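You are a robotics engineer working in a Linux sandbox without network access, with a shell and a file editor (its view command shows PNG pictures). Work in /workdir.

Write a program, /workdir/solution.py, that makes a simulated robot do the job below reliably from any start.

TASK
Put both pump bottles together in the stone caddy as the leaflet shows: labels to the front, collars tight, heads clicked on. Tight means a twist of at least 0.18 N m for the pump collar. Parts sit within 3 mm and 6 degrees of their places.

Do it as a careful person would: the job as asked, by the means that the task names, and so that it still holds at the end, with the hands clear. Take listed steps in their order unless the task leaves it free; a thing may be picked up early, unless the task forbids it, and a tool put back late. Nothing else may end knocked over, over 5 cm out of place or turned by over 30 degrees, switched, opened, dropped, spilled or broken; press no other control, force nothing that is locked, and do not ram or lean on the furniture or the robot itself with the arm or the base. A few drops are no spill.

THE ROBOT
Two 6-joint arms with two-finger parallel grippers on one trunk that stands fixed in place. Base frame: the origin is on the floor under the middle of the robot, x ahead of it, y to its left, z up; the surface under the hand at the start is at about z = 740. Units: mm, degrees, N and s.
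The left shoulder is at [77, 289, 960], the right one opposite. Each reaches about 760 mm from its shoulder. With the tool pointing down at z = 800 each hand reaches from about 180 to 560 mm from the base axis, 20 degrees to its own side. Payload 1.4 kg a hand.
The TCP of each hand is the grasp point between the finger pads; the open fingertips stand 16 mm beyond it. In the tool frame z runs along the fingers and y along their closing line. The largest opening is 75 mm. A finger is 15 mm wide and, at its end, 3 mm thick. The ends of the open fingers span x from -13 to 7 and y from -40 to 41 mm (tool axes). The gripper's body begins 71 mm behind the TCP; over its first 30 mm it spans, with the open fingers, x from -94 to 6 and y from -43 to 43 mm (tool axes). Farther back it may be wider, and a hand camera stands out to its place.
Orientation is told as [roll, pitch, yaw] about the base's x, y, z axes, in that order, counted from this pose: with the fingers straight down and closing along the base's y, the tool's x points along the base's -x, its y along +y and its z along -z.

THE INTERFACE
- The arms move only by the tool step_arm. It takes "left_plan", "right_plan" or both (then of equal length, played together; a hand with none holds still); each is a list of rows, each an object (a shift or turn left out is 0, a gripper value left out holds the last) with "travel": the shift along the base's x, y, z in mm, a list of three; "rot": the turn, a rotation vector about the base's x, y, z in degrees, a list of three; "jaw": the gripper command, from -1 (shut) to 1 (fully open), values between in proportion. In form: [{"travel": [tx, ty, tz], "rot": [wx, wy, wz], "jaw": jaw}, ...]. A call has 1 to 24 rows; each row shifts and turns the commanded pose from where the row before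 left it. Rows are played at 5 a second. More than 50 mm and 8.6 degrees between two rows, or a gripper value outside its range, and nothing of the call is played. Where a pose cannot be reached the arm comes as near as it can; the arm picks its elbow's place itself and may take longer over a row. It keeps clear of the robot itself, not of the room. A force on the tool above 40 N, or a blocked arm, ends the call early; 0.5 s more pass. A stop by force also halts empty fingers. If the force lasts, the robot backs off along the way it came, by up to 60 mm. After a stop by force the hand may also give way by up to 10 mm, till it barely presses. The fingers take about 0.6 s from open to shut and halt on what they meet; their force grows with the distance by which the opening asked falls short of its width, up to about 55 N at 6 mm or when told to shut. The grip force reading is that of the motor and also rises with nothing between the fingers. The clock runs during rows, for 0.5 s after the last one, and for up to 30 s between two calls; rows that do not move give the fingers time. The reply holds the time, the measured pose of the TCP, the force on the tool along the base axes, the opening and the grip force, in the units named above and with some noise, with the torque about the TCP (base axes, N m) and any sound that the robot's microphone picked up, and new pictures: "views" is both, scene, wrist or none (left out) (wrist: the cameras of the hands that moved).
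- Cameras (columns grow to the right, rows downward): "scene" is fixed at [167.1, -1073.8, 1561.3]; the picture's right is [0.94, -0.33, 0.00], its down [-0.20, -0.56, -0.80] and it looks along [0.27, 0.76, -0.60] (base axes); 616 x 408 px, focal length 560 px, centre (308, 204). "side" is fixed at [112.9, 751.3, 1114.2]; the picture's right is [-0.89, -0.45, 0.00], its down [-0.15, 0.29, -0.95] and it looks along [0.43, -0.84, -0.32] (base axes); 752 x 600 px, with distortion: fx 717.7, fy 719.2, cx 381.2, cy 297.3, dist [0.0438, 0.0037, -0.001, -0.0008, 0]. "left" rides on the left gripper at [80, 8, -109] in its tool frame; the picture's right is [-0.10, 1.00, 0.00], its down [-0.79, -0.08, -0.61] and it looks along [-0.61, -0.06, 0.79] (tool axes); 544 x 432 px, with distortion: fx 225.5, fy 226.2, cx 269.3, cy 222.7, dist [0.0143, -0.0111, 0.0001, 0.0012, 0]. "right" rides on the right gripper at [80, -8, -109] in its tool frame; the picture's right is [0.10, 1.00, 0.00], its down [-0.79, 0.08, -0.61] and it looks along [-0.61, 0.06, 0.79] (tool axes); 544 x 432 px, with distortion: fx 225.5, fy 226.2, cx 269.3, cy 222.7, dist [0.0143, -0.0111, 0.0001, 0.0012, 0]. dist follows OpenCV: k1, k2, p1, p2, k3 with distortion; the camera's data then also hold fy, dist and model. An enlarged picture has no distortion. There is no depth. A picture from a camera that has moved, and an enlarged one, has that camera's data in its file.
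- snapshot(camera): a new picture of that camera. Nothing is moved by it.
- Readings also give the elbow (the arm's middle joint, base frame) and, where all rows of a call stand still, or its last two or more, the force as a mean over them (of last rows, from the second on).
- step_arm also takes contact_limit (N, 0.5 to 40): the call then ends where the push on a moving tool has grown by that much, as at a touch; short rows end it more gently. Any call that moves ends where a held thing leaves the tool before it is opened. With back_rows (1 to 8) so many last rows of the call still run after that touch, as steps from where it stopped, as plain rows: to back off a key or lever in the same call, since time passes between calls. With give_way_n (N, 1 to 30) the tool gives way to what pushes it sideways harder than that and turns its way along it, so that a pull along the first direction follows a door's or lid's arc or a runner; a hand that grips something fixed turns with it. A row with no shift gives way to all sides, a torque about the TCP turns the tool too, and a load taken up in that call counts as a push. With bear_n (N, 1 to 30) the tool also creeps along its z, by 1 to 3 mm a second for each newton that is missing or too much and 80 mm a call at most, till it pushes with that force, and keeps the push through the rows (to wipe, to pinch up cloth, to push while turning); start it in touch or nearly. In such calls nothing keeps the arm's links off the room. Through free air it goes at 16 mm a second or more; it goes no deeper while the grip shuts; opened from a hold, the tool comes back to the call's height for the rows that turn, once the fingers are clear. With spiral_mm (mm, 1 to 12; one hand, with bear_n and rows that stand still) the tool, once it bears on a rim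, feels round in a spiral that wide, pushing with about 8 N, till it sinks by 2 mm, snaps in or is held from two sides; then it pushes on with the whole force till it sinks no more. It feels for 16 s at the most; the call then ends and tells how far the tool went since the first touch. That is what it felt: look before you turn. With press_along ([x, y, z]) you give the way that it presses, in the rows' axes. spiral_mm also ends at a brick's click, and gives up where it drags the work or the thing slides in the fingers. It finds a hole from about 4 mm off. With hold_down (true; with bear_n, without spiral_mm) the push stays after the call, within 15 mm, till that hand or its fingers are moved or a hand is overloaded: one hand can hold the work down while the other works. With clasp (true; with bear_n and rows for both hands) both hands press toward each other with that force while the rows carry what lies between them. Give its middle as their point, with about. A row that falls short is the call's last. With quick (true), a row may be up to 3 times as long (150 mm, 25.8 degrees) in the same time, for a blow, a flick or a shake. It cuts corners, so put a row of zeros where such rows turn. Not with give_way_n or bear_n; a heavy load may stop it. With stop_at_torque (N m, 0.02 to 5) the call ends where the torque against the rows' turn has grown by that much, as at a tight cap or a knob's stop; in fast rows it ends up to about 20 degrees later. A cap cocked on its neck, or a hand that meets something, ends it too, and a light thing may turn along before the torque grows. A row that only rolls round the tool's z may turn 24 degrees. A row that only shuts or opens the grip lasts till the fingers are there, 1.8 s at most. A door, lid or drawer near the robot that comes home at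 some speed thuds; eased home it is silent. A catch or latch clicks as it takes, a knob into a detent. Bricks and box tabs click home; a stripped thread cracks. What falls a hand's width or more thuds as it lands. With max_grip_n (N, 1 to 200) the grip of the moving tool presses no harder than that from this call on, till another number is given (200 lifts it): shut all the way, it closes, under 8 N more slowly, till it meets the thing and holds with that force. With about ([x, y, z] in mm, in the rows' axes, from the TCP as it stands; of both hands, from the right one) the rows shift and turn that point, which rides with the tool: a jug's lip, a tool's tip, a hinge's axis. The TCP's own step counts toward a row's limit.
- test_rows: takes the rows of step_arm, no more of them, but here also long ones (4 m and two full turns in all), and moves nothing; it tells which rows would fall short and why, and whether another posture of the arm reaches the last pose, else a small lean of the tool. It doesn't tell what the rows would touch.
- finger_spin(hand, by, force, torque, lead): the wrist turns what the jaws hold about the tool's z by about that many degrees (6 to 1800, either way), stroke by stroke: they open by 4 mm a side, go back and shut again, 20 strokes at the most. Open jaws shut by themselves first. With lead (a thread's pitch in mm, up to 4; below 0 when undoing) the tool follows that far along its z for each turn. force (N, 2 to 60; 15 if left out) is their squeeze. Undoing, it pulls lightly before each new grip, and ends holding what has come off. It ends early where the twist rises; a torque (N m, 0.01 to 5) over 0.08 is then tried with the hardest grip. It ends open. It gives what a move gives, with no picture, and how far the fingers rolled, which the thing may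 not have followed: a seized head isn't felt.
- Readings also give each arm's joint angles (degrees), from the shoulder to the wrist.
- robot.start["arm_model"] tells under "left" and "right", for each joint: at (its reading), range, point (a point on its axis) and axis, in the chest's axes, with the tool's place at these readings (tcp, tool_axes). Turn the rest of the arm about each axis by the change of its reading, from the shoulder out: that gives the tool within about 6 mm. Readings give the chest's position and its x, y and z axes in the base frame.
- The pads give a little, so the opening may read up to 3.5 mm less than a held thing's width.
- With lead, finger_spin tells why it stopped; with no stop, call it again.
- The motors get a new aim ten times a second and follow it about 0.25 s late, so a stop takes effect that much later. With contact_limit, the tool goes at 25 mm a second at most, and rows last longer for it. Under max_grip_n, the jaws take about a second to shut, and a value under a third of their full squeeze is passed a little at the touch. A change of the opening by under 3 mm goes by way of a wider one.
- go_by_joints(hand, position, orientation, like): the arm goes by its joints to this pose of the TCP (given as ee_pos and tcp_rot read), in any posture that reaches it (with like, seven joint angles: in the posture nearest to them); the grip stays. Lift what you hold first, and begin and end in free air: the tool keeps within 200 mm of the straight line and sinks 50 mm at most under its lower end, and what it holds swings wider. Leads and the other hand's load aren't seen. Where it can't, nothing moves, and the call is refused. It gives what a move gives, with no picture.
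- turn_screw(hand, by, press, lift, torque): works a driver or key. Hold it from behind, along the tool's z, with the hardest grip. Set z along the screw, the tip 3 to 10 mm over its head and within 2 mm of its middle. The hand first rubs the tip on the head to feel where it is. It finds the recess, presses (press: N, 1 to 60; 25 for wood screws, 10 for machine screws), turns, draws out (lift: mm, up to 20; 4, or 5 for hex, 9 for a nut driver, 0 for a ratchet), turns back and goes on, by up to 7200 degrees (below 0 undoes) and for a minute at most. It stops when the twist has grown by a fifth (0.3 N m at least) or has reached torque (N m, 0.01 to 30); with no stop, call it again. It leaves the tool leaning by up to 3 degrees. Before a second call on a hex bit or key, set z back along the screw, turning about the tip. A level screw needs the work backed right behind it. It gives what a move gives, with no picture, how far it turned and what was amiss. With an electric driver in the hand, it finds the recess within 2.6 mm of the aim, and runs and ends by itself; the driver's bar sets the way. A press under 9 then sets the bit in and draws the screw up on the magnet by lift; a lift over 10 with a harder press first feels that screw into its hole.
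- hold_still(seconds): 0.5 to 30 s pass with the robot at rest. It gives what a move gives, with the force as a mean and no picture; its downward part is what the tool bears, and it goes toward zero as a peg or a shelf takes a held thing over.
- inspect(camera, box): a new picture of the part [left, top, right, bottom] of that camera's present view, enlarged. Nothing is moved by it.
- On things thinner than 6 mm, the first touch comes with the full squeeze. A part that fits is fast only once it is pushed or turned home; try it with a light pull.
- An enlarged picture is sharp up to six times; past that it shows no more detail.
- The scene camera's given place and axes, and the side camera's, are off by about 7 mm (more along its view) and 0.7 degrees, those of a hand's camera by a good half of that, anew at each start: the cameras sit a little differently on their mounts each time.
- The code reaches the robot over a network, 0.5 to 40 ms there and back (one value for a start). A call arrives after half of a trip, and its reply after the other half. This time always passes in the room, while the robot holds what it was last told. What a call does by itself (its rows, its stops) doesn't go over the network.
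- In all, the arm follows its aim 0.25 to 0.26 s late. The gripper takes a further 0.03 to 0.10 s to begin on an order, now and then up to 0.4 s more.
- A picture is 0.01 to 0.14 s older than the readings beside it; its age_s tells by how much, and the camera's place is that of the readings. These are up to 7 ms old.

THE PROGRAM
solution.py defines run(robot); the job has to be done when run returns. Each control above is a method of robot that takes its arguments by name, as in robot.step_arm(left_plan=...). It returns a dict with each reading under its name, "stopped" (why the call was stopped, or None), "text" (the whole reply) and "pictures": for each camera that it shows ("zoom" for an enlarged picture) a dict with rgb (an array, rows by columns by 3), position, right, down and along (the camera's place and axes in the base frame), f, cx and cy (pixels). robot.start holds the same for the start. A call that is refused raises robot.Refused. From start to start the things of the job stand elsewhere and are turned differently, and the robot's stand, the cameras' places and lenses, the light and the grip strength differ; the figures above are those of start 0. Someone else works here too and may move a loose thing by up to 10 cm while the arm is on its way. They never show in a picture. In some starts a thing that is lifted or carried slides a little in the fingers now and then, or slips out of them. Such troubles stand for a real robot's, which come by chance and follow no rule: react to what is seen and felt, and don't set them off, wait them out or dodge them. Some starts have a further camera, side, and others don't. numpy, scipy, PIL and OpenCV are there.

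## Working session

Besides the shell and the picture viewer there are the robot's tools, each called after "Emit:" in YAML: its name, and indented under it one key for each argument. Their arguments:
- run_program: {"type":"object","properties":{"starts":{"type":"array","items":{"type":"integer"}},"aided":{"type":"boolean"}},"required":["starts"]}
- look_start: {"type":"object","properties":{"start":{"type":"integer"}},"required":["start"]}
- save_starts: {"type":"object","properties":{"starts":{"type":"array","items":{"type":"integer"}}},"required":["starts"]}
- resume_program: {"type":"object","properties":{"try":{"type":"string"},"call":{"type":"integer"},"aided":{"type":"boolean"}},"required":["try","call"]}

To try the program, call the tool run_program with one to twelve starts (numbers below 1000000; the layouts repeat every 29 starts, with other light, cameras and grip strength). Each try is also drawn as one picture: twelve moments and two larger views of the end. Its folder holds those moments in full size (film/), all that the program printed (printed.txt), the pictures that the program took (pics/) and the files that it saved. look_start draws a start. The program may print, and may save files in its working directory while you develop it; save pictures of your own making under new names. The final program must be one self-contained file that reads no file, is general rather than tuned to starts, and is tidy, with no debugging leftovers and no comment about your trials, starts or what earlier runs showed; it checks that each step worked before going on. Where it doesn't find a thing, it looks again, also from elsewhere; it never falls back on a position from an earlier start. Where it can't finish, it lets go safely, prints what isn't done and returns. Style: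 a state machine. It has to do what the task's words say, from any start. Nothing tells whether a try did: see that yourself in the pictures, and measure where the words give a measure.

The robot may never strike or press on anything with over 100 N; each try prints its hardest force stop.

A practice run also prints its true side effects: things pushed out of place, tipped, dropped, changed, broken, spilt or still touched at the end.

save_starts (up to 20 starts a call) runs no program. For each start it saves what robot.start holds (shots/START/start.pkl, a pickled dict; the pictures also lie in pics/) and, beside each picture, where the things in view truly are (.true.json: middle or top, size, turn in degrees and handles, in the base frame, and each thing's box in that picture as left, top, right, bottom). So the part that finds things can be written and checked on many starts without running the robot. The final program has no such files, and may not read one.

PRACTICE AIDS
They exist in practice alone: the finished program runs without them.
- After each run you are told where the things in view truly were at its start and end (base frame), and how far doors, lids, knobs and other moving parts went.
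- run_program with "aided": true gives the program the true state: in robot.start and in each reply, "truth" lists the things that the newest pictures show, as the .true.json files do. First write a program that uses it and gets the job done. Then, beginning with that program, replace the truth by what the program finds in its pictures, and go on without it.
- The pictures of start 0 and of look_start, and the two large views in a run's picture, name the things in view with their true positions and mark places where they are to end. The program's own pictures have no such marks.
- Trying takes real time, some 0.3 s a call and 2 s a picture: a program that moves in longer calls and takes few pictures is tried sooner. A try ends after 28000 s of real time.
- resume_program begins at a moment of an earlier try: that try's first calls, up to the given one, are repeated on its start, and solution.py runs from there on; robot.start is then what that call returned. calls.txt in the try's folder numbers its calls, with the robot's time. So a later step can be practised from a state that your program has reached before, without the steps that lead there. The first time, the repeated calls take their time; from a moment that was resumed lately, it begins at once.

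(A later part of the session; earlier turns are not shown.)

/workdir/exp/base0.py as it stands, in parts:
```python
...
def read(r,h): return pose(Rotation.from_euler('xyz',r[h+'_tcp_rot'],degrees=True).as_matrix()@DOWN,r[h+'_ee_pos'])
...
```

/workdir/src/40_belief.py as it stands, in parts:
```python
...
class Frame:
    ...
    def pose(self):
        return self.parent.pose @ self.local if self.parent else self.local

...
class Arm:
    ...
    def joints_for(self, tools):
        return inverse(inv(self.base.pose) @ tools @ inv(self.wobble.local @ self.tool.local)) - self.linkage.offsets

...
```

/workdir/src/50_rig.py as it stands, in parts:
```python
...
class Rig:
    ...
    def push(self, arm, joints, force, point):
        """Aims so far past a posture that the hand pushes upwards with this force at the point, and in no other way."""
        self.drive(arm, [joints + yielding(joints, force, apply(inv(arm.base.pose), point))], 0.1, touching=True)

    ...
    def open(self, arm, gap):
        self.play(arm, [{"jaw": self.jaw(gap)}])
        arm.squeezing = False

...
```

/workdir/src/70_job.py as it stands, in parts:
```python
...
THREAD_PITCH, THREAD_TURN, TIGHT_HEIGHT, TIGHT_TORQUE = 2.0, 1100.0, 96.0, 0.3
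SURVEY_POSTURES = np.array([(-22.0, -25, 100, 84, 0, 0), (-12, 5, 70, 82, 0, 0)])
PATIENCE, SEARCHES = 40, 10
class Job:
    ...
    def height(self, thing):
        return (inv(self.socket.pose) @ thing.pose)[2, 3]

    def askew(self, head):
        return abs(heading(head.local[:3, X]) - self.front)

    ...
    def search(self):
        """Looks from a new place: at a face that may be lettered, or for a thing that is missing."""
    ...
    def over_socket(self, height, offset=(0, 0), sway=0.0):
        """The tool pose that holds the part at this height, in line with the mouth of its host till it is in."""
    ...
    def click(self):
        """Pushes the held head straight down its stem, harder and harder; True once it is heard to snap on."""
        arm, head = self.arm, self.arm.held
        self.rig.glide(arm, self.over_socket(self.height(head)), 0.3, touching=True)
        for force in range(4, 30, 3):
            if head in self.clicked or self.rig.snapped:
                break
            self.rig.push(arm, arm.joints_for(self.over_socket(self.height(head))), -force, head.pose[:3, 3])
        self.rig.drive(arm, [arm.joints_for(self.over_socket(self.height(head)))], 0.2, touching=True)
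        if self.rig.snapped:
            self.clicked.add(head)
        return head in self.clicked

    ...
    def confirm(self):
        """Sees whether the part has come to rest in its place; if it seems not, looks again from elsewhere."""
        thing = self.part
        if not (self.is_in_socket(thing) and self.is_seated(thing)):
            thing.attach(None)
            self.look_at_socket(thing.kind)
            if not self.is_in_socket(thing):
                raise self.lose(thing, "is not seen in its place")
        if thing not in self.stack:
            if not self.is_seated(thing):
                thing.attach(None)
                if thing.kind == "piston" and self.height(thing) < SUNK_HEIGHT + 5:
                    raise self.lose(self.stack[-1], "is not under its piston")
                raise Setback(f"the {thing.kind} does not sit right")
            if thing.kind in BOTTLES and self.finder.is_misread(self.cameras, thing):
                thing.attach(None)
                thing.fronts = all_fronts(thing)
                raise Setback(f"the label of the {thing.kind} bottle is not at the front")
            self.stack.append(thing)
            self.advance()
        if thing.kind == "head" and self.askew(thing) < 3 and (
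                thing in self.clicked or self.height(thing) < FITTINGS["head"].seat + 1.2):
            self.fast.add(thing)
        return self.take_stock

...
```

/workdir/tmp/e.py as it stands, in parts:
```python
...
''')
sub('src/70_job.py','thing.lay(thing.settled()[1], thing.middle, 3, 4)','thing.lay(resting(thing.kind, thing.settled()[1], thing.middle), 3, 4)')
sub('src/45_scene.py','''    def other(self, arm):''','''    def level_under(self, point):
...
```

Emit:
resume_program:
  try: "057_start7043"
  call: 608
  aided: true

```text
start 7043: the program ran to its end; ended at 792 s after 8 calls; force stops 0; side effects: none; picture: runs/058_start7043/film.png
truly, at the start (base frame, mm): stone caddy middle [528.0, -166.0, 756.0], turned 42.0 degrees; hand wash bottle middle [651.0, 52.0, 794.0], turned 73.0 degrees; pump barrel middle [324.0, -343.0, 752.0], turned 6.0 degrees; pump spring middle [404.0, -20.0, 753.0], turned 127.0 degrees; pump piston middle [389.0, -137.0, 764.0], turned -44.0 degrees; dish soap bottle middle [476.0, 32.0, 794.0], turned -77.0 degrees; pump barrel middle [409.0, -442.0, 752.0], turned -25.0 degrees; pump spring middle [652.0, -342.0, 753.0], turned -26.0 degrees; pump piston middle [388.0, -304.0, 764.0], turned -83.0 degrees; pump collar middle [346.0, -4.0, 755.0], turned -66.0 degrees; pump head middle [360.0, 178.0, 752.0], turned -80.0 degrees; pump collar middle [322.0, 75.0, 755.0], turned -103.0 degrees; pump head middle [469.0, 271.0, 752.0], turned -108.0 degrees; pump stand middle [572.0, -365.0, 778.0], turned -90.0 degrees
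truly, at the end (base frame, mm): stone caddy middle [528.0, -166.0, 756.0], turned 42.0 degrees; hand wash bottle middle [489.0, -201.0, 802.0], turned 40.0 degrees; pump barrel middle [568.0, -131.0, 815.0], turned 67.0 degrees; pump spring middle [567.0, -131.0, 843.0], turned 156.0 degrees; pump piston middle [490.0, -200.0, 880.0], turned -97.0 degrees; dish soap bottle middle [568.0, -132.0, 802.0], turned 40.0 degrees; pump barrel middle [490.0, -200.0, 815.0], turned -46.0 degrees; pump piston middle [567.0, -131.0, 880.0], turned -52.0 degrees; pump collar middle [489.0, -201.0, 858.0], turned -78.0 degrees; pump head middle [360.0, 178.0, 752.0], turned -80.0 degrees; pump collar middle [568.0, -132.0, 858.0], turned -66.0 degrees; pump head middle [574.0, -139.0, 906.0], turned 41.0 degrees; leaflet middle [825.0, -188.0, 873.0], turned -95.0 degrees; pump stand middle [572.0, -365.0, 778.0], turned -90.0 degrees
[562.9, -127.7, 913.9] [0.9, 1.4, 14.1] None
[562.6, -127.9, 912.3] [0.3, 0.2, 16.5] None
[562.1, -128.0, 910.8] [-3.7, 0.4, 20.7] None
[563.0, -128.0, 915.0] [-3.0, -1.7, 6.7] None
[565.2, -127.9, 917.6] [-5.1, -2.0, -1.3] None
[564.5, -128.7, 917.6] [-4.3, -0.8, -0.3] None
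[563.1, -129.0, 955.9] [-8.4, -5.0, -2.9] None
```

```bash
cd /workdir && cat > tmp/s.py <<'EOF'
from dev.sub import *
sub('src/70_job.py',
'''        """Pushes the held head straight down its stem, harder and harder; True once it is heard to snap on."""
''','''        """Pushes the held head straight down its stem, harder and harder, and home; True if it is heard to snap on."""
''',
'''            if head in self.clicked or self.rig.snapped:
                break
            self.rig.push(arm, arm.joints_for(self.over_socket(self.height(head))), -force, head.pose[:3, 3])
''','''            snapped = head in self.clicked or self.rig.snapped
            self.rig.push(arm, arm.joints_for(self.over_socket(self.height(head))), -max(force, HOME_PUSH * snapped),
                          head.pose[:3, 3])
            if snapped:
                break
''',
'''        if thing.kind == "head" and self.askew(thing) < 3 and (
                thing in self.clicked or self.height(thing) < FITTINGS["head"].seat + 1.2):
''','''        proud = self.height(thing) - FITTINGS[thing.kind].seat
        if thing.kind == "head" and self.askew(thing) < 3 and proud < (2.8 if thing in self.clicked else 1.2):
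''',
'''SURVEY_POSTURES =''','''HOME_PUSH = 15.0
SURVEY_POSTURES =''')
EOF
python -m tmp.s; dev/B; python dev/lint.py | tail -1; python - <<'EOF'
import glob,re,collections
c=collections.Counter()
for f in sorted(glob.glob('/workdir/runs/05[0-7]_*/log.txt')):
    L=open(f).read().split('\n')
    for i,l in enumerate(L):
        if 'heard: snap' in l:
            n=0;j=i
            while j>0 and ' rows ' in L[j] and not re.search(r' (12|24) rows',L[j]): n+=1;j-=1
            c[n]+=1
print(sorted(c.items()))
EOF
for f in runs/057_*/log.txt; do grep -H "SEAT head" $f | cut -c6-110; done
```

```text
2885 lines
lines 2770 >120: 0 >130: 0 max 120
[(4, 6), (5, 88)]
057_start6007/log.txt:[641 t800 c131] SEAT head [  0.5  -0.2 144.8  -1.6  -0.5  -0.4] tilt 1.66 True
057_start6007/log.txt:[696 t859 c136] SEAT head [ -0.4   0.4 144.5   0.8  -0.8   0.4] tilt 1.14 True
057_start6012/log.txt:[527 t674 c108] SEAT head [  0.5   0.2 144.8   0.9  -0.5  -1.1] tilt 1.01 True
057_start6012/log.txt:[560 t710 c110] SEAT head [  0.7   0.1 144.5   2.1  -1.  -13.7] tilt 2.3 False
057_start6012/log.txt:[577 t727 c111] SEAT head [  0.3  -0.9 144.5   1.6  -0.5  -1. ] tilt 1.7 True
057_start7019/log.txt:[593 t744 c102] SEAT head [ -0.1   0.2 144.9   0.8  -0.5  -0.5] tilt 0.89 True
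057_start7019/log.txt:[649 t792 c109] SEAT head [ -0.6   0.2 145.    1.   -0.   -0.2] tilt 1.05 True
057_start7024/log.txt:[565 t725 c105] SEAT head [ -0.3   0.3 144.9   1.6   0.4  -0.8] tilt 1.65 True
057_start7024/log.txt:[598 t757 c106] SEAT head [  0.7   0.6 145.2   1.    0.3  -0.6] tilt 1.08 True
057_start7025/log.txt:[632 t838 c128] SEAT head [ -0.4  -0.3 145.4  -1.8   0.7  -0.4] tilt 1.91 True
057_start7025/log.txt:[687 t898 c133] SEAT head [ -0.3  -0.1 144.9  -0.1   0.1  -0. ] tilt 0.16 True
057_start7028/log.txt:[617 t813 c123] SEAT head [ -0.    0.  145.    1.5  -0.1   0.1] tilt 1.46 True
057_start7028/log.txt:[669 t868 c127] SEAT head [  0.7   0.3 145.    1.8   0.4   0.2] tilt 1.84 True
057_start7033/log.txt:[587 t746 c113] SEAT head [  0.6   0.5 145.1   1.6   0.1  -0.1] tilt 1.6 True
057_start7033/log.txt:[620 t779 c115] SEAT head [  0.6   0.4 145.1   1.9  -1.1  -4.7] tilt 2.15 False
057_start7033/log.txt:[636 t795 c116] SEAT head [  0.6  -0.1 145.    1.5  -0.8  -1. ] tilt 1.72 True
057_start7036/log.txt:[643 t833 c122] SEAT head [ -0.5  -0.  145.1   1.3  -0.4   1.1] tilt 1.33 True
057_start7036/log.txt:[677 t867 c124] SEAT head [ -0.   -0.1 145.1   1.8  -0.4   0.4] tilt 1.88 True
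057_start7042/log.txt:[587 t771 c119] SEAT head [  0.3   1.2 144.9   1.   -0.3  -0. ] tilt 1.06 True
057_start7042/log.txt:[621 t803 c120] SEAT head [  0.1   0.1 144.9   0.8  -0.3  -0.5] tilt 0.81 True
057_start7043/log.txt:[614 t788 c132] SEAT head [  0.5  -0.5 146.2  -1.7  -0.6   0.4] tilt 1.77 True
057_start7043/log.txt:[665 t847 c137] SEAT head [  0.   -0.5 145.9  -0.7   0.4  -0.1] tilt 0.85 True
057_start7045/log.txt:[647 t865 c137] SEAT head [ -0.1  -0.7 145.1  -1.3   0.3  -0.7] tilt 1.32 True
057_start7045/log.txt:[677 t897 c139] SEAT head [  0.1  -0.1 145.   -1.   -0.5  -0.4] tilt 1.1 True
057_start7046/log.txt:[584 t733 c109] SEAT head [  0.2   0.5 144.7   1.2   0.    0.4] tilt 1.22 True
057_start7046/log.txt:[618 t765 c111] SEAT head [  0.2   0.3 144.8   0.9  -0.7   0.5] tilt 1.16 True
```

Emit:
run_program:
  starts: [7018,7020,7021,7023,7026,7029,7030,7031,7032,7034,7035,7072]

```text
start 7018: the program ran to its end; ended at 717 s after 598 calls; force stops 0; side effects: none; picture: runs/059_start7018/film.png
truly, at the start (base frame, mm): stone caddy middle [503.0, -45.0, 756.0], turned -111.0 degrees; hand wash bottle middle [620.0, 161.0, 794.0], turned -94.0 degrees; pump barrel middle [330.0, -395.0, 751.0], turned -19.0 degrees; pump spring middle [547.0, -380.0, 753.0], turned 36.0 degrees; pump piston middle [497.0, -222.0, 764.0], turned 51.0 degrees; dish soap bottle middle [575.0, 246.0, 794.0], turned -108.0 degrees; pump barrel middle [344.0, -174.0, 752.0], turned 158.0 degrees; pump spring middle [696.0, -201.0, 753.0], turned -99.0 degrees; pump piston middle [694.0, -71.0, 764.0], turned 157.0 degrees; pump collar middle [323.0, 46.0, 755.0], turned -71.0 degrees; pump head middle [487.0, 177.0, 752.0], turned 162.0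 degrees; pump collar middle [380.0, 134.0, 755.0], turned -58.0 degrees; pump head middle [388.0, 331.0, 752.0], turned -85.0 degrees; pump stand middle [572.0, -265.0, 778.0], turned -90.0 degrees
truly, at the end (base frame, mm): stone caddy middle [503.0, -45.0, 756.0], turned -111.0 degrees; hand wash bottle middle [522.0, 3.0, 802.0], turned -112.0 degrees; pump spring middle [521.0, 4.0, 843.0], turned -2.0 degrees; pump piston middle [522.0, 3.0, 880.0], turned 109.0 degrees; dish soap bottle middle [484.0, -94.0, 802.0], turned -112.0 degrees; pump barrel middle [485.0, -94.0, 815.0], turned 62.0 degrees; pump spring middle [485.0, -94.0, 843.0], turned -51.0 degrees; pump piston middle [485.0, -94.0, 880.0], turned 87.0 degrees; pump collar middle [522.0, 3.0, 858.0], turned -115.0 degrees; pump head middle [475.0, -90.0, 906.0], turned -111.0 degrees; pump collar middle [484.0, -94.0, 858.0], turned -90.0 degrees; pump head middle [512.0, 6.0, 906.0], turned -111.0 degrees; pump stand middle [572.0, -265.0, 778.0], turned -90.0 degrees
Setback in approach: the collar is not where it was.
Both pump bottles are put together.

start 7020: the program ran to its end; ended at 734 s after 615 calls; force stops 0; side effects: none; picture: runs/059_start7020/film.png
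truly, at the start (base frame, mm): stone caddy middle [521.0, -40.0, 756.0], turned -95.0 degrees; hand wash bottle middle [498.0, 114.0, 794.0], turned -58.0 degrees; pump barrel middle [509.0, -424.0, 752.0], turned 115.0 degrees; pump spring middle [317.0, -153.0, 753.0], turned -68.0 degrees; pump piston middle [499.0, -198.0, 764.0], turned -121.0 degrees; dish soap bottle middle [645.0, 193.0, 794.0], turned -63.0 degrees; pump barrel middle [394.0, -159.0, 751.0], turned -14.0 degrees; pump spring middle [617.0, 3.0, 753.0], turned 69.0 degrees; pump piston middle [671.0, -201.0, 764.0], turned -8.0 degrees; pump collar middle [321.0, 49.0, 755.0], turned -84.0 degrees; pump head middle [410.0, 271.0, 752.0], turned 163.0 degrees; pump collar middle [349.0, 183.0, 755.0], turned -100.0 degrees; pump head middle [537.0, 350.0, 752.0], turned -55.0 degrees; pump stand middle [572.0, -265.0, 778.0], turned -90.0 degrees
truly, at the end (base frame, mm): stone caddy middle [521.0, -40.0, 756.0], turned -95.0 degrees; hand wash bottle middle [525.0, 11.0, 802.0], turned -96.0 degrees; pump barrel middle [516.0, -92.0, 815.0], turned 62.0 degrees; pump piston middle [526.0, 11.0, 880.0], turned -89.0 degrees; dish soap bottle middle [516.0, -92.0, 802.0], turned -96.0 degrees; pump barrel middle [525.0, 11.0, 815.0], turned 91.0 degrees; pump piston middle [517.0, -92.0, 880.0], turned -35.0 degrees; pump collar middle [516.0, -92.0, 858.0], turned 77.0 degrees; pump head middle [506.0, -91.0, 905.0], turned -94.0 degrees; pump collar middle [525.0, 11.0, 858.0], turned -105.0 degrees; pump head middle [515.0, 12.0, 906.0], turned -95.0 degrees; pump stand middle [572.0, -265.0, 778.0], turned -90.0 degrees
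Setback in carry: the left arm was stopped: stopped in row 13 (left hand): the held thing left the tool; the commanded pose is now the measured one.
Both pump bottles are put together.

start 7021: the program ran to its end; ended at 696 s after 559 calls; force stops 0; side effects: none; picture: runs/059_start7021/film.png
truly, at the start (base frame, mm): stone caddy middle [436.0, -164.0, 756.0], turned -100.0 degrees; hand wash bottle middle [540.0, 73.0, 794.0], turned -48.0 degrees; pump barrel middle [704.0, -369.0, 752.0], turned 164.0 degrees; pump spring middle [398.0, -343.0, 753.0], turned 76.0 degrees; pump piston middle [556.0, -578.0, 764.0], turned 12.0 degrees; dish soap bottle middle [583.0, 197.0, 794.0], turned -106.0 degrees; pump barrel middle [353.0, -462.0, 751.0], turned 18.0 degrees; pump spring middle [291.0, -450.0, 753.0], turned -45.0 degrees; pump piston middle [347.0, -345.0, 764.0], turned -124.0 degrees; pump collar middle [398.0, -10.0, 755.0], turned -117.0 degrees; pump head middle [327.0, 97.0, 752.0], turned -51.0 degrees; pump collar middle [422.0, 69.0, 755.0], turned -59.0 degrees; pump head middle [350.0, 211.0, 752.0], turned -81.0 degrees; pump stand middle [572.0, -365.0, 778.0], turned -90.0 degrees
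truly, at the end (base frame, mm): stone caddy middle [436.0, -164.0, 756.0], turned -100.0 degrees; hand wash bottle middle [445.0, -113.0, 802.0], turned -102.0 degrees; pump barrel middle [445.0, -113.0, 815.0], turned 78.0 degrees; pump spring middle [446.0, -114.0, 843.0], turned -35.0 degrees; pump piston middle [427.0, -216.0, 880.0], turned -6.0 degrees; dish soap bottle middle [427.0, -215.0, 802.0], turned -101.0 degrees; pump barrel middle [427.0, -216.0, 815.0], turned 63.0 degrees; pump spring middle [426.0, -217.0, 843.0], turned -156.0 degrees; pump piston middle [446.0, -113.0, 880.0], turned -49.0 degrees; pump collar middle [445.0, -113.0, 858.0], turned 152.0 degrees; pump head middle [435.0, -111.0, 906.0], turned -100.0 degrees; pump collar middle [427.0, -215.0, 858.0], turned 160.0 degrees; pump head middle [417.0, -214.0, 905.0], turned -99.0 degrees; pump stand middle [572.0, -365.0, 778.0], turned -90.0 degrees
Both pump bottles are put together.

start 7023: the program ran to its end; ended at 795 s after 652 calls; force stops 0; side effects: none; picture: runs/059_start7023/film.png
truly, at the start (base frame, mm): stone caddy middle [550.0, -92.0, 756.0], turned -70.0 degrees; hand wash bottle middle [492.0, 79.0, 794.0], turned 7.0 degrees; pump barrel middle [608.0, -444.0, 752.0], turned 49.0 degrees; pump spring middle [481.0, -345.0, 753.0], turned 129.0 degrees; pump piston middle [408.0, -219.0, 764.0], turned -96.0 degrees; dish soap bottle middle [668.0, 198.0, 794.0], turned 111.0 degrees; pump barrel middle [407.0, -159.0, 752.0], turned 117.0 degrees; pump spring middle [662.0, -137.0, 753.0], turned 104.0 degrees; pump piston middle [365.0, -402.0, 764.0], turned 44.0 degrees; pump collar middle [381.0, -43.0, 755.0], turned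 155.0 degrees; pump head middle [494.0, 185.0, 752.0], turned -60.0 degrees; pump collar middle [412.0, 124.0, 755.0], turned 112.0 degrees; pump head middle [447.0, 315.0, 752.0], turned -112.0 degrees; pump stand middle [622.0, -315.0, 778.0], turned -90.0 degrees
truly, at the end (base frame, mm): stone caddy middle [550.0, -92.0, 756.0], turned -70.0 degrees; hand wash bottle middle [532.0, -43.0, 802.0], turned -71.0 degrees; pump barrel middle [568.0, -141.0, 815.0], turned 27.0 degrees; pump spring middle [534.0, -43.0, 843.0], turned -112.0 degrees; pump piston middle [533.0, -43.0, 880.0], turned -148.0 degrees; dish soap bottle middle [568.0, -141.0, 802.0], turned -70.0 degrees; pump barrel middle [533.0, -43.0, 815.0], turned 170.0 degrees; pump spring middle [569.0, -141.0, 843.0], turned 152.0 degrees; pump piston middle [568.0, -141.0, 880.0], turned 157.0 degrees; pump collar middle [532.0, -43.0, 858.0], turned 146.0 degrees; pump head middle [558.0, -144.0, 905.0], turned -71.0 degrees; pump collar middle [568.0, -141.0, 858.0], turned 31.0 degrees; pump head middle [523.0, -47.0, 906.0], turned -70.0 degrees; pump stand middle [622.0, -315.0, 778.0], turned -90.0 degrees
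Setback in approach: the spring is not where it was.
Both pump bottles are put together.

start 7026: the program ran to its end; ended at 679 s after 578 calls; force stops 0; side effects: none; picture: runs/059_start7026/film.png
truly, at the start (base frame, mm): stone caddy middle [466.0, -25.0, 756.0], turned 172.0 degrees; hand wash bottle middle [521.0, 123.0, 794.0], turned -59.0 degrees; pump barrel middle [443.0, -374.0, 751.0], turned 57.0 degrees; pump spring middle [451.0, -182.0, 753.0], turned 83.0 degrees; pump piston middle [575.0, -158.0, 764.0], turned 86.0 degrees; dish soap bottle middle [572.0, 242.0, 794.0], turned -110.0 degrees; pump barrel middle [335.0, -335.0, 751.0], turned 152.0 degrees; pump spring middle [507.0, -165.0, 753.0], turned -143.0 degrees; pump piston middle [317.0, -227.0, 764.0], turned -19.0 degrees; pump collar middle [333.0, 92.0, 755.0], turned -64.0 degrees; pump head middle [430.0, 216.0, 752.0], turned 120.0 degrees; pump collar middle [343.0, 170.0, 755.0], turned -59.0 degrees; pump head middle [344.0, 331.0, 752.0], turned -123.0 degrees; pump stand middle [572.0, -265.0, 778.0], turned -90.0 degrees
truly, at the end (base frame, mm): stone caddy middle [466.0, -25.0, 756.0], turned 172.0 degrees; hand wash bottle middle [518.0, -32.0, 802.0], turned 171.0 degrees; pump piston middle [518.0, -32.0, 880.0], turned 130.0 degrees; dish soap bottle middle [415.0, -18.0, 802.0], turned 171.0 degrees; pump piston middle [415.0, -19.0, 880.0], turned -38.0 degrees; pump collar middle [518.0, -32.0, 858.0], turned -66.0 degrees; pump head middle [519.0, -22.0, 906.0], turned 173.0 degrees; pump collar middle [415.0, -18.0, 858.0], turned -20.0 degrees; pump head middle [416.0, -8.0, 906.0], turned 172.0 degrees; pump stand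 middle [572.0, -265.0, 778.0], turned -90.0 degrees
Setback in approach: the head is not where it was.
Both pump bottles are put together.

start 7029: the program ran to its end; ended at 714 s after 552 calls; force stops 0; side effects: none; picture: runs/059_start7029/film.png
truly, at the start (base frame, mm): stone caddy middle [435.0, -167.0, 756.0], turned -74.0 degrees; hand wash bottle middle [414.0, 52.0, 794.0], turned -88.0 degrees; pump barrel middle [447.0, -15.0, 752.0], turned -76.0 degrees; pump spring middle [274.0, -335.0, 753.0], turned -95.0 degrees; pump piston middle [283.0, -285.0, 764.0], turned 162.0 degrees; dish soap bottle middle [472.0, 161.0, 794.0], turned -94.0 degrees; pump barrel middle [361.0, -411.0, 752.0], turned 124.0 degrees; pump spring middle [338.0, -482.0, 753.0], turned 106.0 degrees; pump piston middle [287.0, -444.0, 764.0], turned -166.0 degrees; pump collar middle [283.0, -95.0, 755.0], turned -77.0 degrees; pump head middle [459.0, 222.0, 752.0], turned -96.0 degrees; pump collar middle [339.0, 30.0, 755.0], turned 93.0 degrees; pump head middle [328.0, 150.0, 752.0], turned 172.0 degrees; pump stand middle [522.0, -365.0, 778.0], turned -90.0 degrees
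truly, at the end (base frame, mm): stone caddy middle [435.0, -167.0, 756.0], turned -74.0 degrees; hand wash bottle middle [421.0, -117.0, 802.0], turned -75.0 degrees; pump barrel middle [450.0, -216.0, 815.0], turned 25.0 degrees; pump spring middle [451.0, -216.0, 843.0], turned -38.0 degrees; pump piston middle [450.0, -217.0, 880.0], turned 100.0 degrees; dish soap bottle middle [450.0, -217.0, 802.0], turned -75.0 degrees; pump barrel middle [420.0, -117.0, 815.0], turned 172.0 degrees; pump spring middle [421.0, -118.0, 843.0], turned -168.0 degrees; pump piston middle [421.0, -117.0, 880.0], turned 147.0 degrees; pump collar middle [450.0, -217.0, 858.0], turned -163.0 degrees; pump head middle [440.0, -220.0, 906.0], turned -74.0 degrees; pump collar middle [421.0, -117.0, 858.0], turned 36.0 degrees; pump head middle [410.0, -120.0, 906.0], turned -73.0 degrees; pump stand middle [522.0, -365.0, 778.0], turned -90.0 degrees
Both pump bottles are put together.

start 7030: the program ran to its end; ended at 671 s after 541 calls; force stops 0; side effects: none; picture: runs/059_start7030/film.png
truly, at the start (base frame, mm): stone caddy middle [488.0, -163.0, 756.0], turned -89.0 degrees; hand wash bottle middle [627.0, -37.0, 794.0], turned -96.0 degrees; pump barrel middle [377.0, -396.0, 752.0], turned -176.0 degrees; pump spring middle [325.0, -591.0, 753.0], turned 92.0 degrees; pump piston middle [363.0, -237.0, 764.0], turned -159.0 degrees; dish soap bottle middle [649.0, 114.0, 794.0], turned -93.0 degrees; pump barrel middle [643.0, -251.0, 752.0], turned -85.0 degrees; pump spring middle [483.0, -303.0, 753.0], turned 56.0 degrees; pump piston middle [649.0, -308.0, 764.0], turned 20.0 degrees; pump collar middle [336.0, -65.0, 755.0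], turned 40.0 degrees; pump head middle [451.0, 28.0, 752.0], turned -124.0 degrees; pump collar middle [336.0, 46.0, 755.0], turned -55.0 degrees; pump head middle [427.0, 198.0, 752.0], turned -117.0 degrees; pump stand middle [572.0, -415.0, 778.0], turned -90.0 degrees
truly, at the end (base frame, mm): stone caddy middle [488.0, -163.0, 756.0], turned -89.0 degrees; hand wash bottle middle [487.0, -112.0, 802.0], turned -89.0 degrees; pump barrel middle [489.0, -216.0, 815.0], turned 36.0 degrees; pump spring middle [488.0, -216.0, 843.0], turned -148.0 degrees; pump piston middle [489.0, -216.0, 880.0], turned 154.0 degrees; dish soap bottle middle [489.0, -215.0, 802.0], turned -89.0 degrees; pump barrel middle [487.0, -112.0, 815.0], turned 49.0 degrees; pump spring middle [486.0, -112.0, 843.0], turned 106.0 degrees; pump piston middle [487.0, -112.0, 880.0], turned -30.0 degrees; pump collar middle [489.0, -215.0, 858.0], turned 50.0 degrees; pump head middle [479.0, -216.0, 906.0], turned -88.0 degrees; pump collar middle [487.0, -112.0, 858.0], turned -45.0 degrees; pump head middle [477.0, -112.0, 906.0], turned -88.0 degrees; pump stand middle [572.0, -415.0, 778.0], turned -90.0 degrees
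Both pump bottles are put together.

start 7031: the program ran to its end; ended at 714 s after 589 calls; force stops 0; side effects: none; picture: runs/059_start7031/film.png
truly, at the start (base frame, mm): stone caddy middle [388.0, 32.0, 756.0], turned 155.0 degrees; hand wash bottle middle [433.0, 211.0, 794.0], turned -94.0 degrees; pump barrel middle [526.0, 226.0, 752.0], turned 47.0 degrees; pump spring middle [443.0, -144.0, 753.0], turned -78.0 degrees; pump piston middle [424.0, -313.0, 764.0], turned -139.0 degrees; dish soap bottle middle [585.0, 320.0, 794.0], turned -136.0 degrees; pump barrel middle [380.0, -218.0, 752.0], turned -94.0 degrees; pump spring middle [459.0, -96.0, 753.0], turned -84.0 degrees; pump piston middle [316.0, -98.0, 764.0], turned -3.0 degrees; pump collar middle [344.0, 163.0, 755.0], turned -76.0 degrees; pump head middle [431.0, 295.0, 752.0], turned 32.0 degrees; pump collar middle [327.0, 269.0, 755.0], turned -62.0 degrees; pump head middle [384.0, 376.0, 752.0], turned -115.0 degrees; pump stand middle [522.0, -215.0, 778.0], turned -90.0 degrees
truly, at the end (base frame, mm): stone caddy middle [388.0, 32.0, 756.0], turned 155.0 degrees; hand wash bottle middle [436.0, 10.0, 802.0], turned 154.0 degrees; pump barrel middle [436.0, 10.0, 815.0], turned -26.0 degrees; pump spring middle [341.0, 52.0, 843.0], turned -25.0 degrees; pump piston middle [341.0, 53.0, 880.0], turned -77.0 degrees; dish soap bottle middle [341.0, 53.0, 802.0], turned 154.0 degrees; pump barrel middle [341.0, 53.0, 815.0], turned 89.0 degrees; pump spring middle [435.0, 9.0, 843.0], turned -24.0 degrees; pump piston middle [435.0, 9.0, 880.0], turned 44.0 degrees; pump collar middle [341.0, 53.0, 858.0], turned 144.0 degrees; pump head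 middle [346.0, 63.0, 906.0], turned 155.0 degrees; pump collar middle [436.0, 10.0, 858.0], turned -102.0 degrees; pump head middle [440.0, 19.0, 906.0], turned 156.0 degrees; pump stand middle [522.0, -215.0, 778.0], turned -90.0 degrees
Setback in grasp: the barrel has slipped from the fingers.
Both pump bottles are put together.

start 7032: the program ran to its end; ended at 761 s after 614 calls; force stops 0; side effects: none; picture: runs/059_start7032/film.png
truly, at the start (base frame, mm): stone caddy middle [534.0, -132.0, 756.0], turned 121.0 degrees; hand wash bottle middle [451.0, 47.0, 794.0], turned -61.0 degrees; pump barrel middle [473.0, -348.0, 751.0], turned -165.0 degrees; pump spring middle [477.0, -495.0, 753.0], turned 44.0 degrees; pump piston middle [314.0, -168.0, 764.0], turned 25.0 degrees; dish soap bottle middle [616.0, 57.0, 794.0], turned -145.0 degrees; pump barrel middle [383.0, -461.0, 751.0], turned -91.0 degrees; pump spring middle [390.0, -358.0, 753.0], turned 35.0 degrees; pump piston middle [430.0, -558.0, 764.0], turned 106.0 degrees; pump collar middle [361.0, -79.0, 755.0], turned -119.0 degrees; pump head middle [467.0, 167.0, 752.0], turned -33.0 degrees; pump collar middle [350.0, 137.0, 755.0], turned -86.0 degrees; pump head middle [361.0, 241.0, 752.0], turned -69.0 degrees; pump stand middle [572.0, -365.0, 778.0], turned -90.0 degrees
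truly, at the end (base frame, mm): stone caddy middle [534.0, -132.0, 756.0], turned 121.0 degrees; hand wash bottle middle [561.0, -177.0, 802.0], turned 120.0 degrees; pump barrel middle [561.0, -177.0, 815.0], turned 127.0 degrees; pump spring middle [507.0, -86.0, 843.0], turned 152.0 degrees; pump piston middle [508.0, -87.0, 880.0], turned 69.0 degrees; dish soap bottle middle [507.0, -87.0, 802.0], turned 119.0 degrees; pump barrel middle [507.0, -87.0, 815.0], turned 44.0 degrees; pump spring middle [561.0, -177.0, 843.0], turned 78.0 degrees; pump piston middle [561.0, -177.0, 880.0], turned 82.0 degrees; pump collar middle [561.0, -177.0, 858.0], turned -171.0 degrees; pump head middle [516.0, -82.0, 906.0], turned 121.0 degrees; pump collar middle [507.0, -87.0, 858.0], turned -98.0 degrees; pump head middle [570.0, -171.0, 906.0], turned 121.0 degrees; pump stand middle [572.0, -365.0, 778.0], turned -90.0 degrees
Both pump bottles are put together.

start 7034: the program ran to its end; ended at 741 s after 589 calls; force stops 0; side effects: none; picture: runs/059_start7034/film.png
truly, at the start (base frame, mm): stone caddy middle [475.0, -58.0, 756.0], turned 171.0 degrees; hand wash bottle middle [533.0, 92.0, 794.0], turned -119.0 degrees; pump barrel middle [664.0, -385.0, 752.0], turned 168.0 degrees; pump spring middle [585.0, -190.0, 753.0], turned 56.0 degrees; pump piston middle [326.0, -370.0, 764.0], turned -49.0 degrees; dish soap bottle middle [511.0, 190.0, 794.0], turned -94.0 degrees; pump barrel middle [533.0, -470.0, 752.0], turned 104.0 degrees; pump spring middle [308.0, -170.0, 753.0], turned 170.0 degrees; pump piston middle [457.0, -416.0, 764.0], turned -117.0 degrees; pump collar middle [413.0, 59.0, 755.0], turned 20.0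 degrees; pump head middle [527.0, 261.0, 752.0], turned -94.0 degrees; pump collar middle [324.0, 159.0, 755.0], turned -106.0 degrees; pump head middle [488.0, 350.0, 752.0], turned -60.0 degrees; pump stand middle [572.0, -315.0, 778.0], turned -90.0 degrees; leaflet middle [720.0, -18.0, 873.0], turned -91.0 degrees
truly, at the end (base frame, mm): stone caddy middle [475.0, -58.0, 756.0], turned 171.0 degrees; hand wash bottle middle [526.0, -66.0, 802.0], turned 170.0 degrees; pump barrel middle [526.0, -67.0, 815.0], turned 162.0 degrees; pump spring middle [422.0, -51.0, 843.0], turned 126.0 degrees; pump piston middle [527.0, -67.0, 880.0], turned 22.0 degrees; dish soap bottle middle [423.0, -51.0, 802.0], turned 170.0 degrees; pump barrel middle [423.0, -51.0, 815.0], turned 160.0 degrees; pump spring middle [526.0, -68.0, 843.0], turned 78.0 degrees; pump piston middle [423.0, -51.0, 880.0], turned -88.0 degrees; pump collar middle [526.0, -66.0, 858.0], turned -6.0 degrees; pump head middle [528.0, -57.0, 906.0], turned 170.0 degrees; pump collar middle [423.0, -51.0, 858.0], turned 172.0 degrees; pump head middle [424.0, -40.0, 906.0], turned 171.0 degrees; pump stand middle [572.0, -315.0, 778.0], turned -90.0 degrees
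Both pump bottles are put together.

start 7035: the program ran to its end; ended at 749 s after 602 calls; force stops 0; side effects: none; picture: runs/059_start7035/film.png
truly, at the start (base frame, mm): stone caddy middle [470.0, 30.0, 756.0], turned -159.0 degrees; hand wash bottle middle [522.0, 192.0, 794.0], turned 163.0 degrees; pump barrel middle [640.0, 56.0, 752.0], turned -29.0 degrees; pump spring middle [522.0, -109.0, 753.0], turned -113.0 degrees; pump piston middle [441.0, -286.0, 764.0], turned 115.0 degrees; dish soap bottle middle [580.0, 309.0, 794.0], turned -129.0 degrees; pump barrel middle [421.0, -201.0, 752.0], turned 165.0 degrees; pump spring middle [461.0, -109.0, 753.0], turned 169.0 degrees; pump piston middle [629.0, -360.0, 764.0], turned -99.0 degrees; pump collar middle [358.0, 177.0, 755.0], turned -113.0 degrees; pump head middle [459.0, 301.0, 752.0], turned -102.0 degrees; pump collar middle [388.0, 271.0, 755.0], turned -107.0 degrees; pump head middle [468.0, 384.0, 752.0], turned -65.0 degrees; pump stand middle [572.0, -215.0, 778.0], turned -90.0 degrees
truly, at the end (base frame, mm): stone caddy middle [470.0, 30.0, 756.0], turned -159.0 degrees; hand wash bottle middle [519.0, 48.0, 802.0], turned -160.0 degrees; pump barrel middle [422.0, 11.0, 815.0], turned 60.0 degrees; pump spring middle [422.0, 10.0, 843.0], turned -177.0 degrees; pump piston middle [422.0, 10.0, 880.0], turned 87.0 degrees; dish soap bottle middle [422.0, 11.0, 802.0], turned -160.0 degrees; pump barrel middle [519.0, 48.0, 815.0], turned 64.0 degrees; pump spring middle [519.0, 48.0, 843.0], turned -166.0 degrees; pump piston middle [519.0, 48.0, 880.0], turned -96.0 degrees; pump collar middle [519.0, 48.0, 858.0], turned -144.0 degrees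; pump head middle [515.0, 58.0, 906.0], turned -159.0 degrees; pump collar middle [422.0, 11.0, 858.0], turned -159.0 degrees; pump head middle [418.0, 20.0, 906.0], turned -159.0 degrees; pump stand middle [572.0, -215.0, 778.0], turned -90.0 degrees
Both pump bottles are put together.

start 7072: the program ran to its end; ended at 783 s after 621 calls; force stops 0; side effects: none; picture: runs/059_start7072/film.png
truly, at the start (base frame, mm): stone caddy middle [528.0, -166.0, 756.0], turned 42.0 degrees; hand wash bottle middle [651.0, 52.0, 794.0], turned 73.0 degrees; pump barrel middle [324.0, -343.0, 752.0], turned 6.0 degrees; pump spring middle [404.0, -20.0, 753.0], turned 127.0 degrees; pump piston middle [389.0, -137.0, 764.0], turned -44.0 degrees; dish soap bottle middle [476.0, 32.0, 794.0], turned -77.0 degrees; pump barrel middle [409.0, -442.0, 752.0], turned -25.0 degrees; pump spring middle [652.0, -342.0, 753.0], turned -26.0 degrees; pump piston middle [388.0, -304.0, 764.0], turned -83.0 degrees; pump collar middle [346.0, -4.0, 755.0], turned -66.0 degrees; pump head middle [360.0, 178.0, 752.0], turned -80.0 degrees; pump collar middle [322.0, 75.0, 755.0], turned -103.0 degrees; pump head middle [469.0, 271.0, 752.0], turned -108.0 degrees; pump stand middle [572.0, -365.0, 778.0], turned -90.0 degrees
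truly, at the end (base frame, mm): stone caddy middle [528.0, -166.0, 756.0], turned 42.0 degrees; hand wash bottle middle [489.0, -201.0, 802.0], turned 40.0 degrees; pump barrel middle [490.0, -201.0, 815.0], turned 40.0 degrees; pump spring middle [567.0, -132.0, 843.0], turned 63.0 degrees; pump piston middle [490.0, -201.0, 880.0], turned -9.0 degrees; dish soap bottle middle [568.0, -132.0, 802.0], turned 41.0 degrees; pump barrel middle [568.0, -132.0, 815.0], turned 63.0 degrees; pump spring middle [489.0, -201.0, 843.0], turned 161.0 degrees; pump piston middle [568.0, -132.0, 880.0], turned -39.0 degrees; pump collar middle [489.0, -201.0, 858.0], turned -31.0 degrees; pump head middle [497.0, -209.0, 906.0], turned 40.0 degrees; pump collar middle [568.0, -132.0, 858.0], turned -62.0 degrees; pump head middle [574.0, -140.0, 906.0], turned 40.0 degrees; pump stand middle [572.0, -365.0, 778.0], turned -90.0 degrees
Both pump bottles are put together.
```

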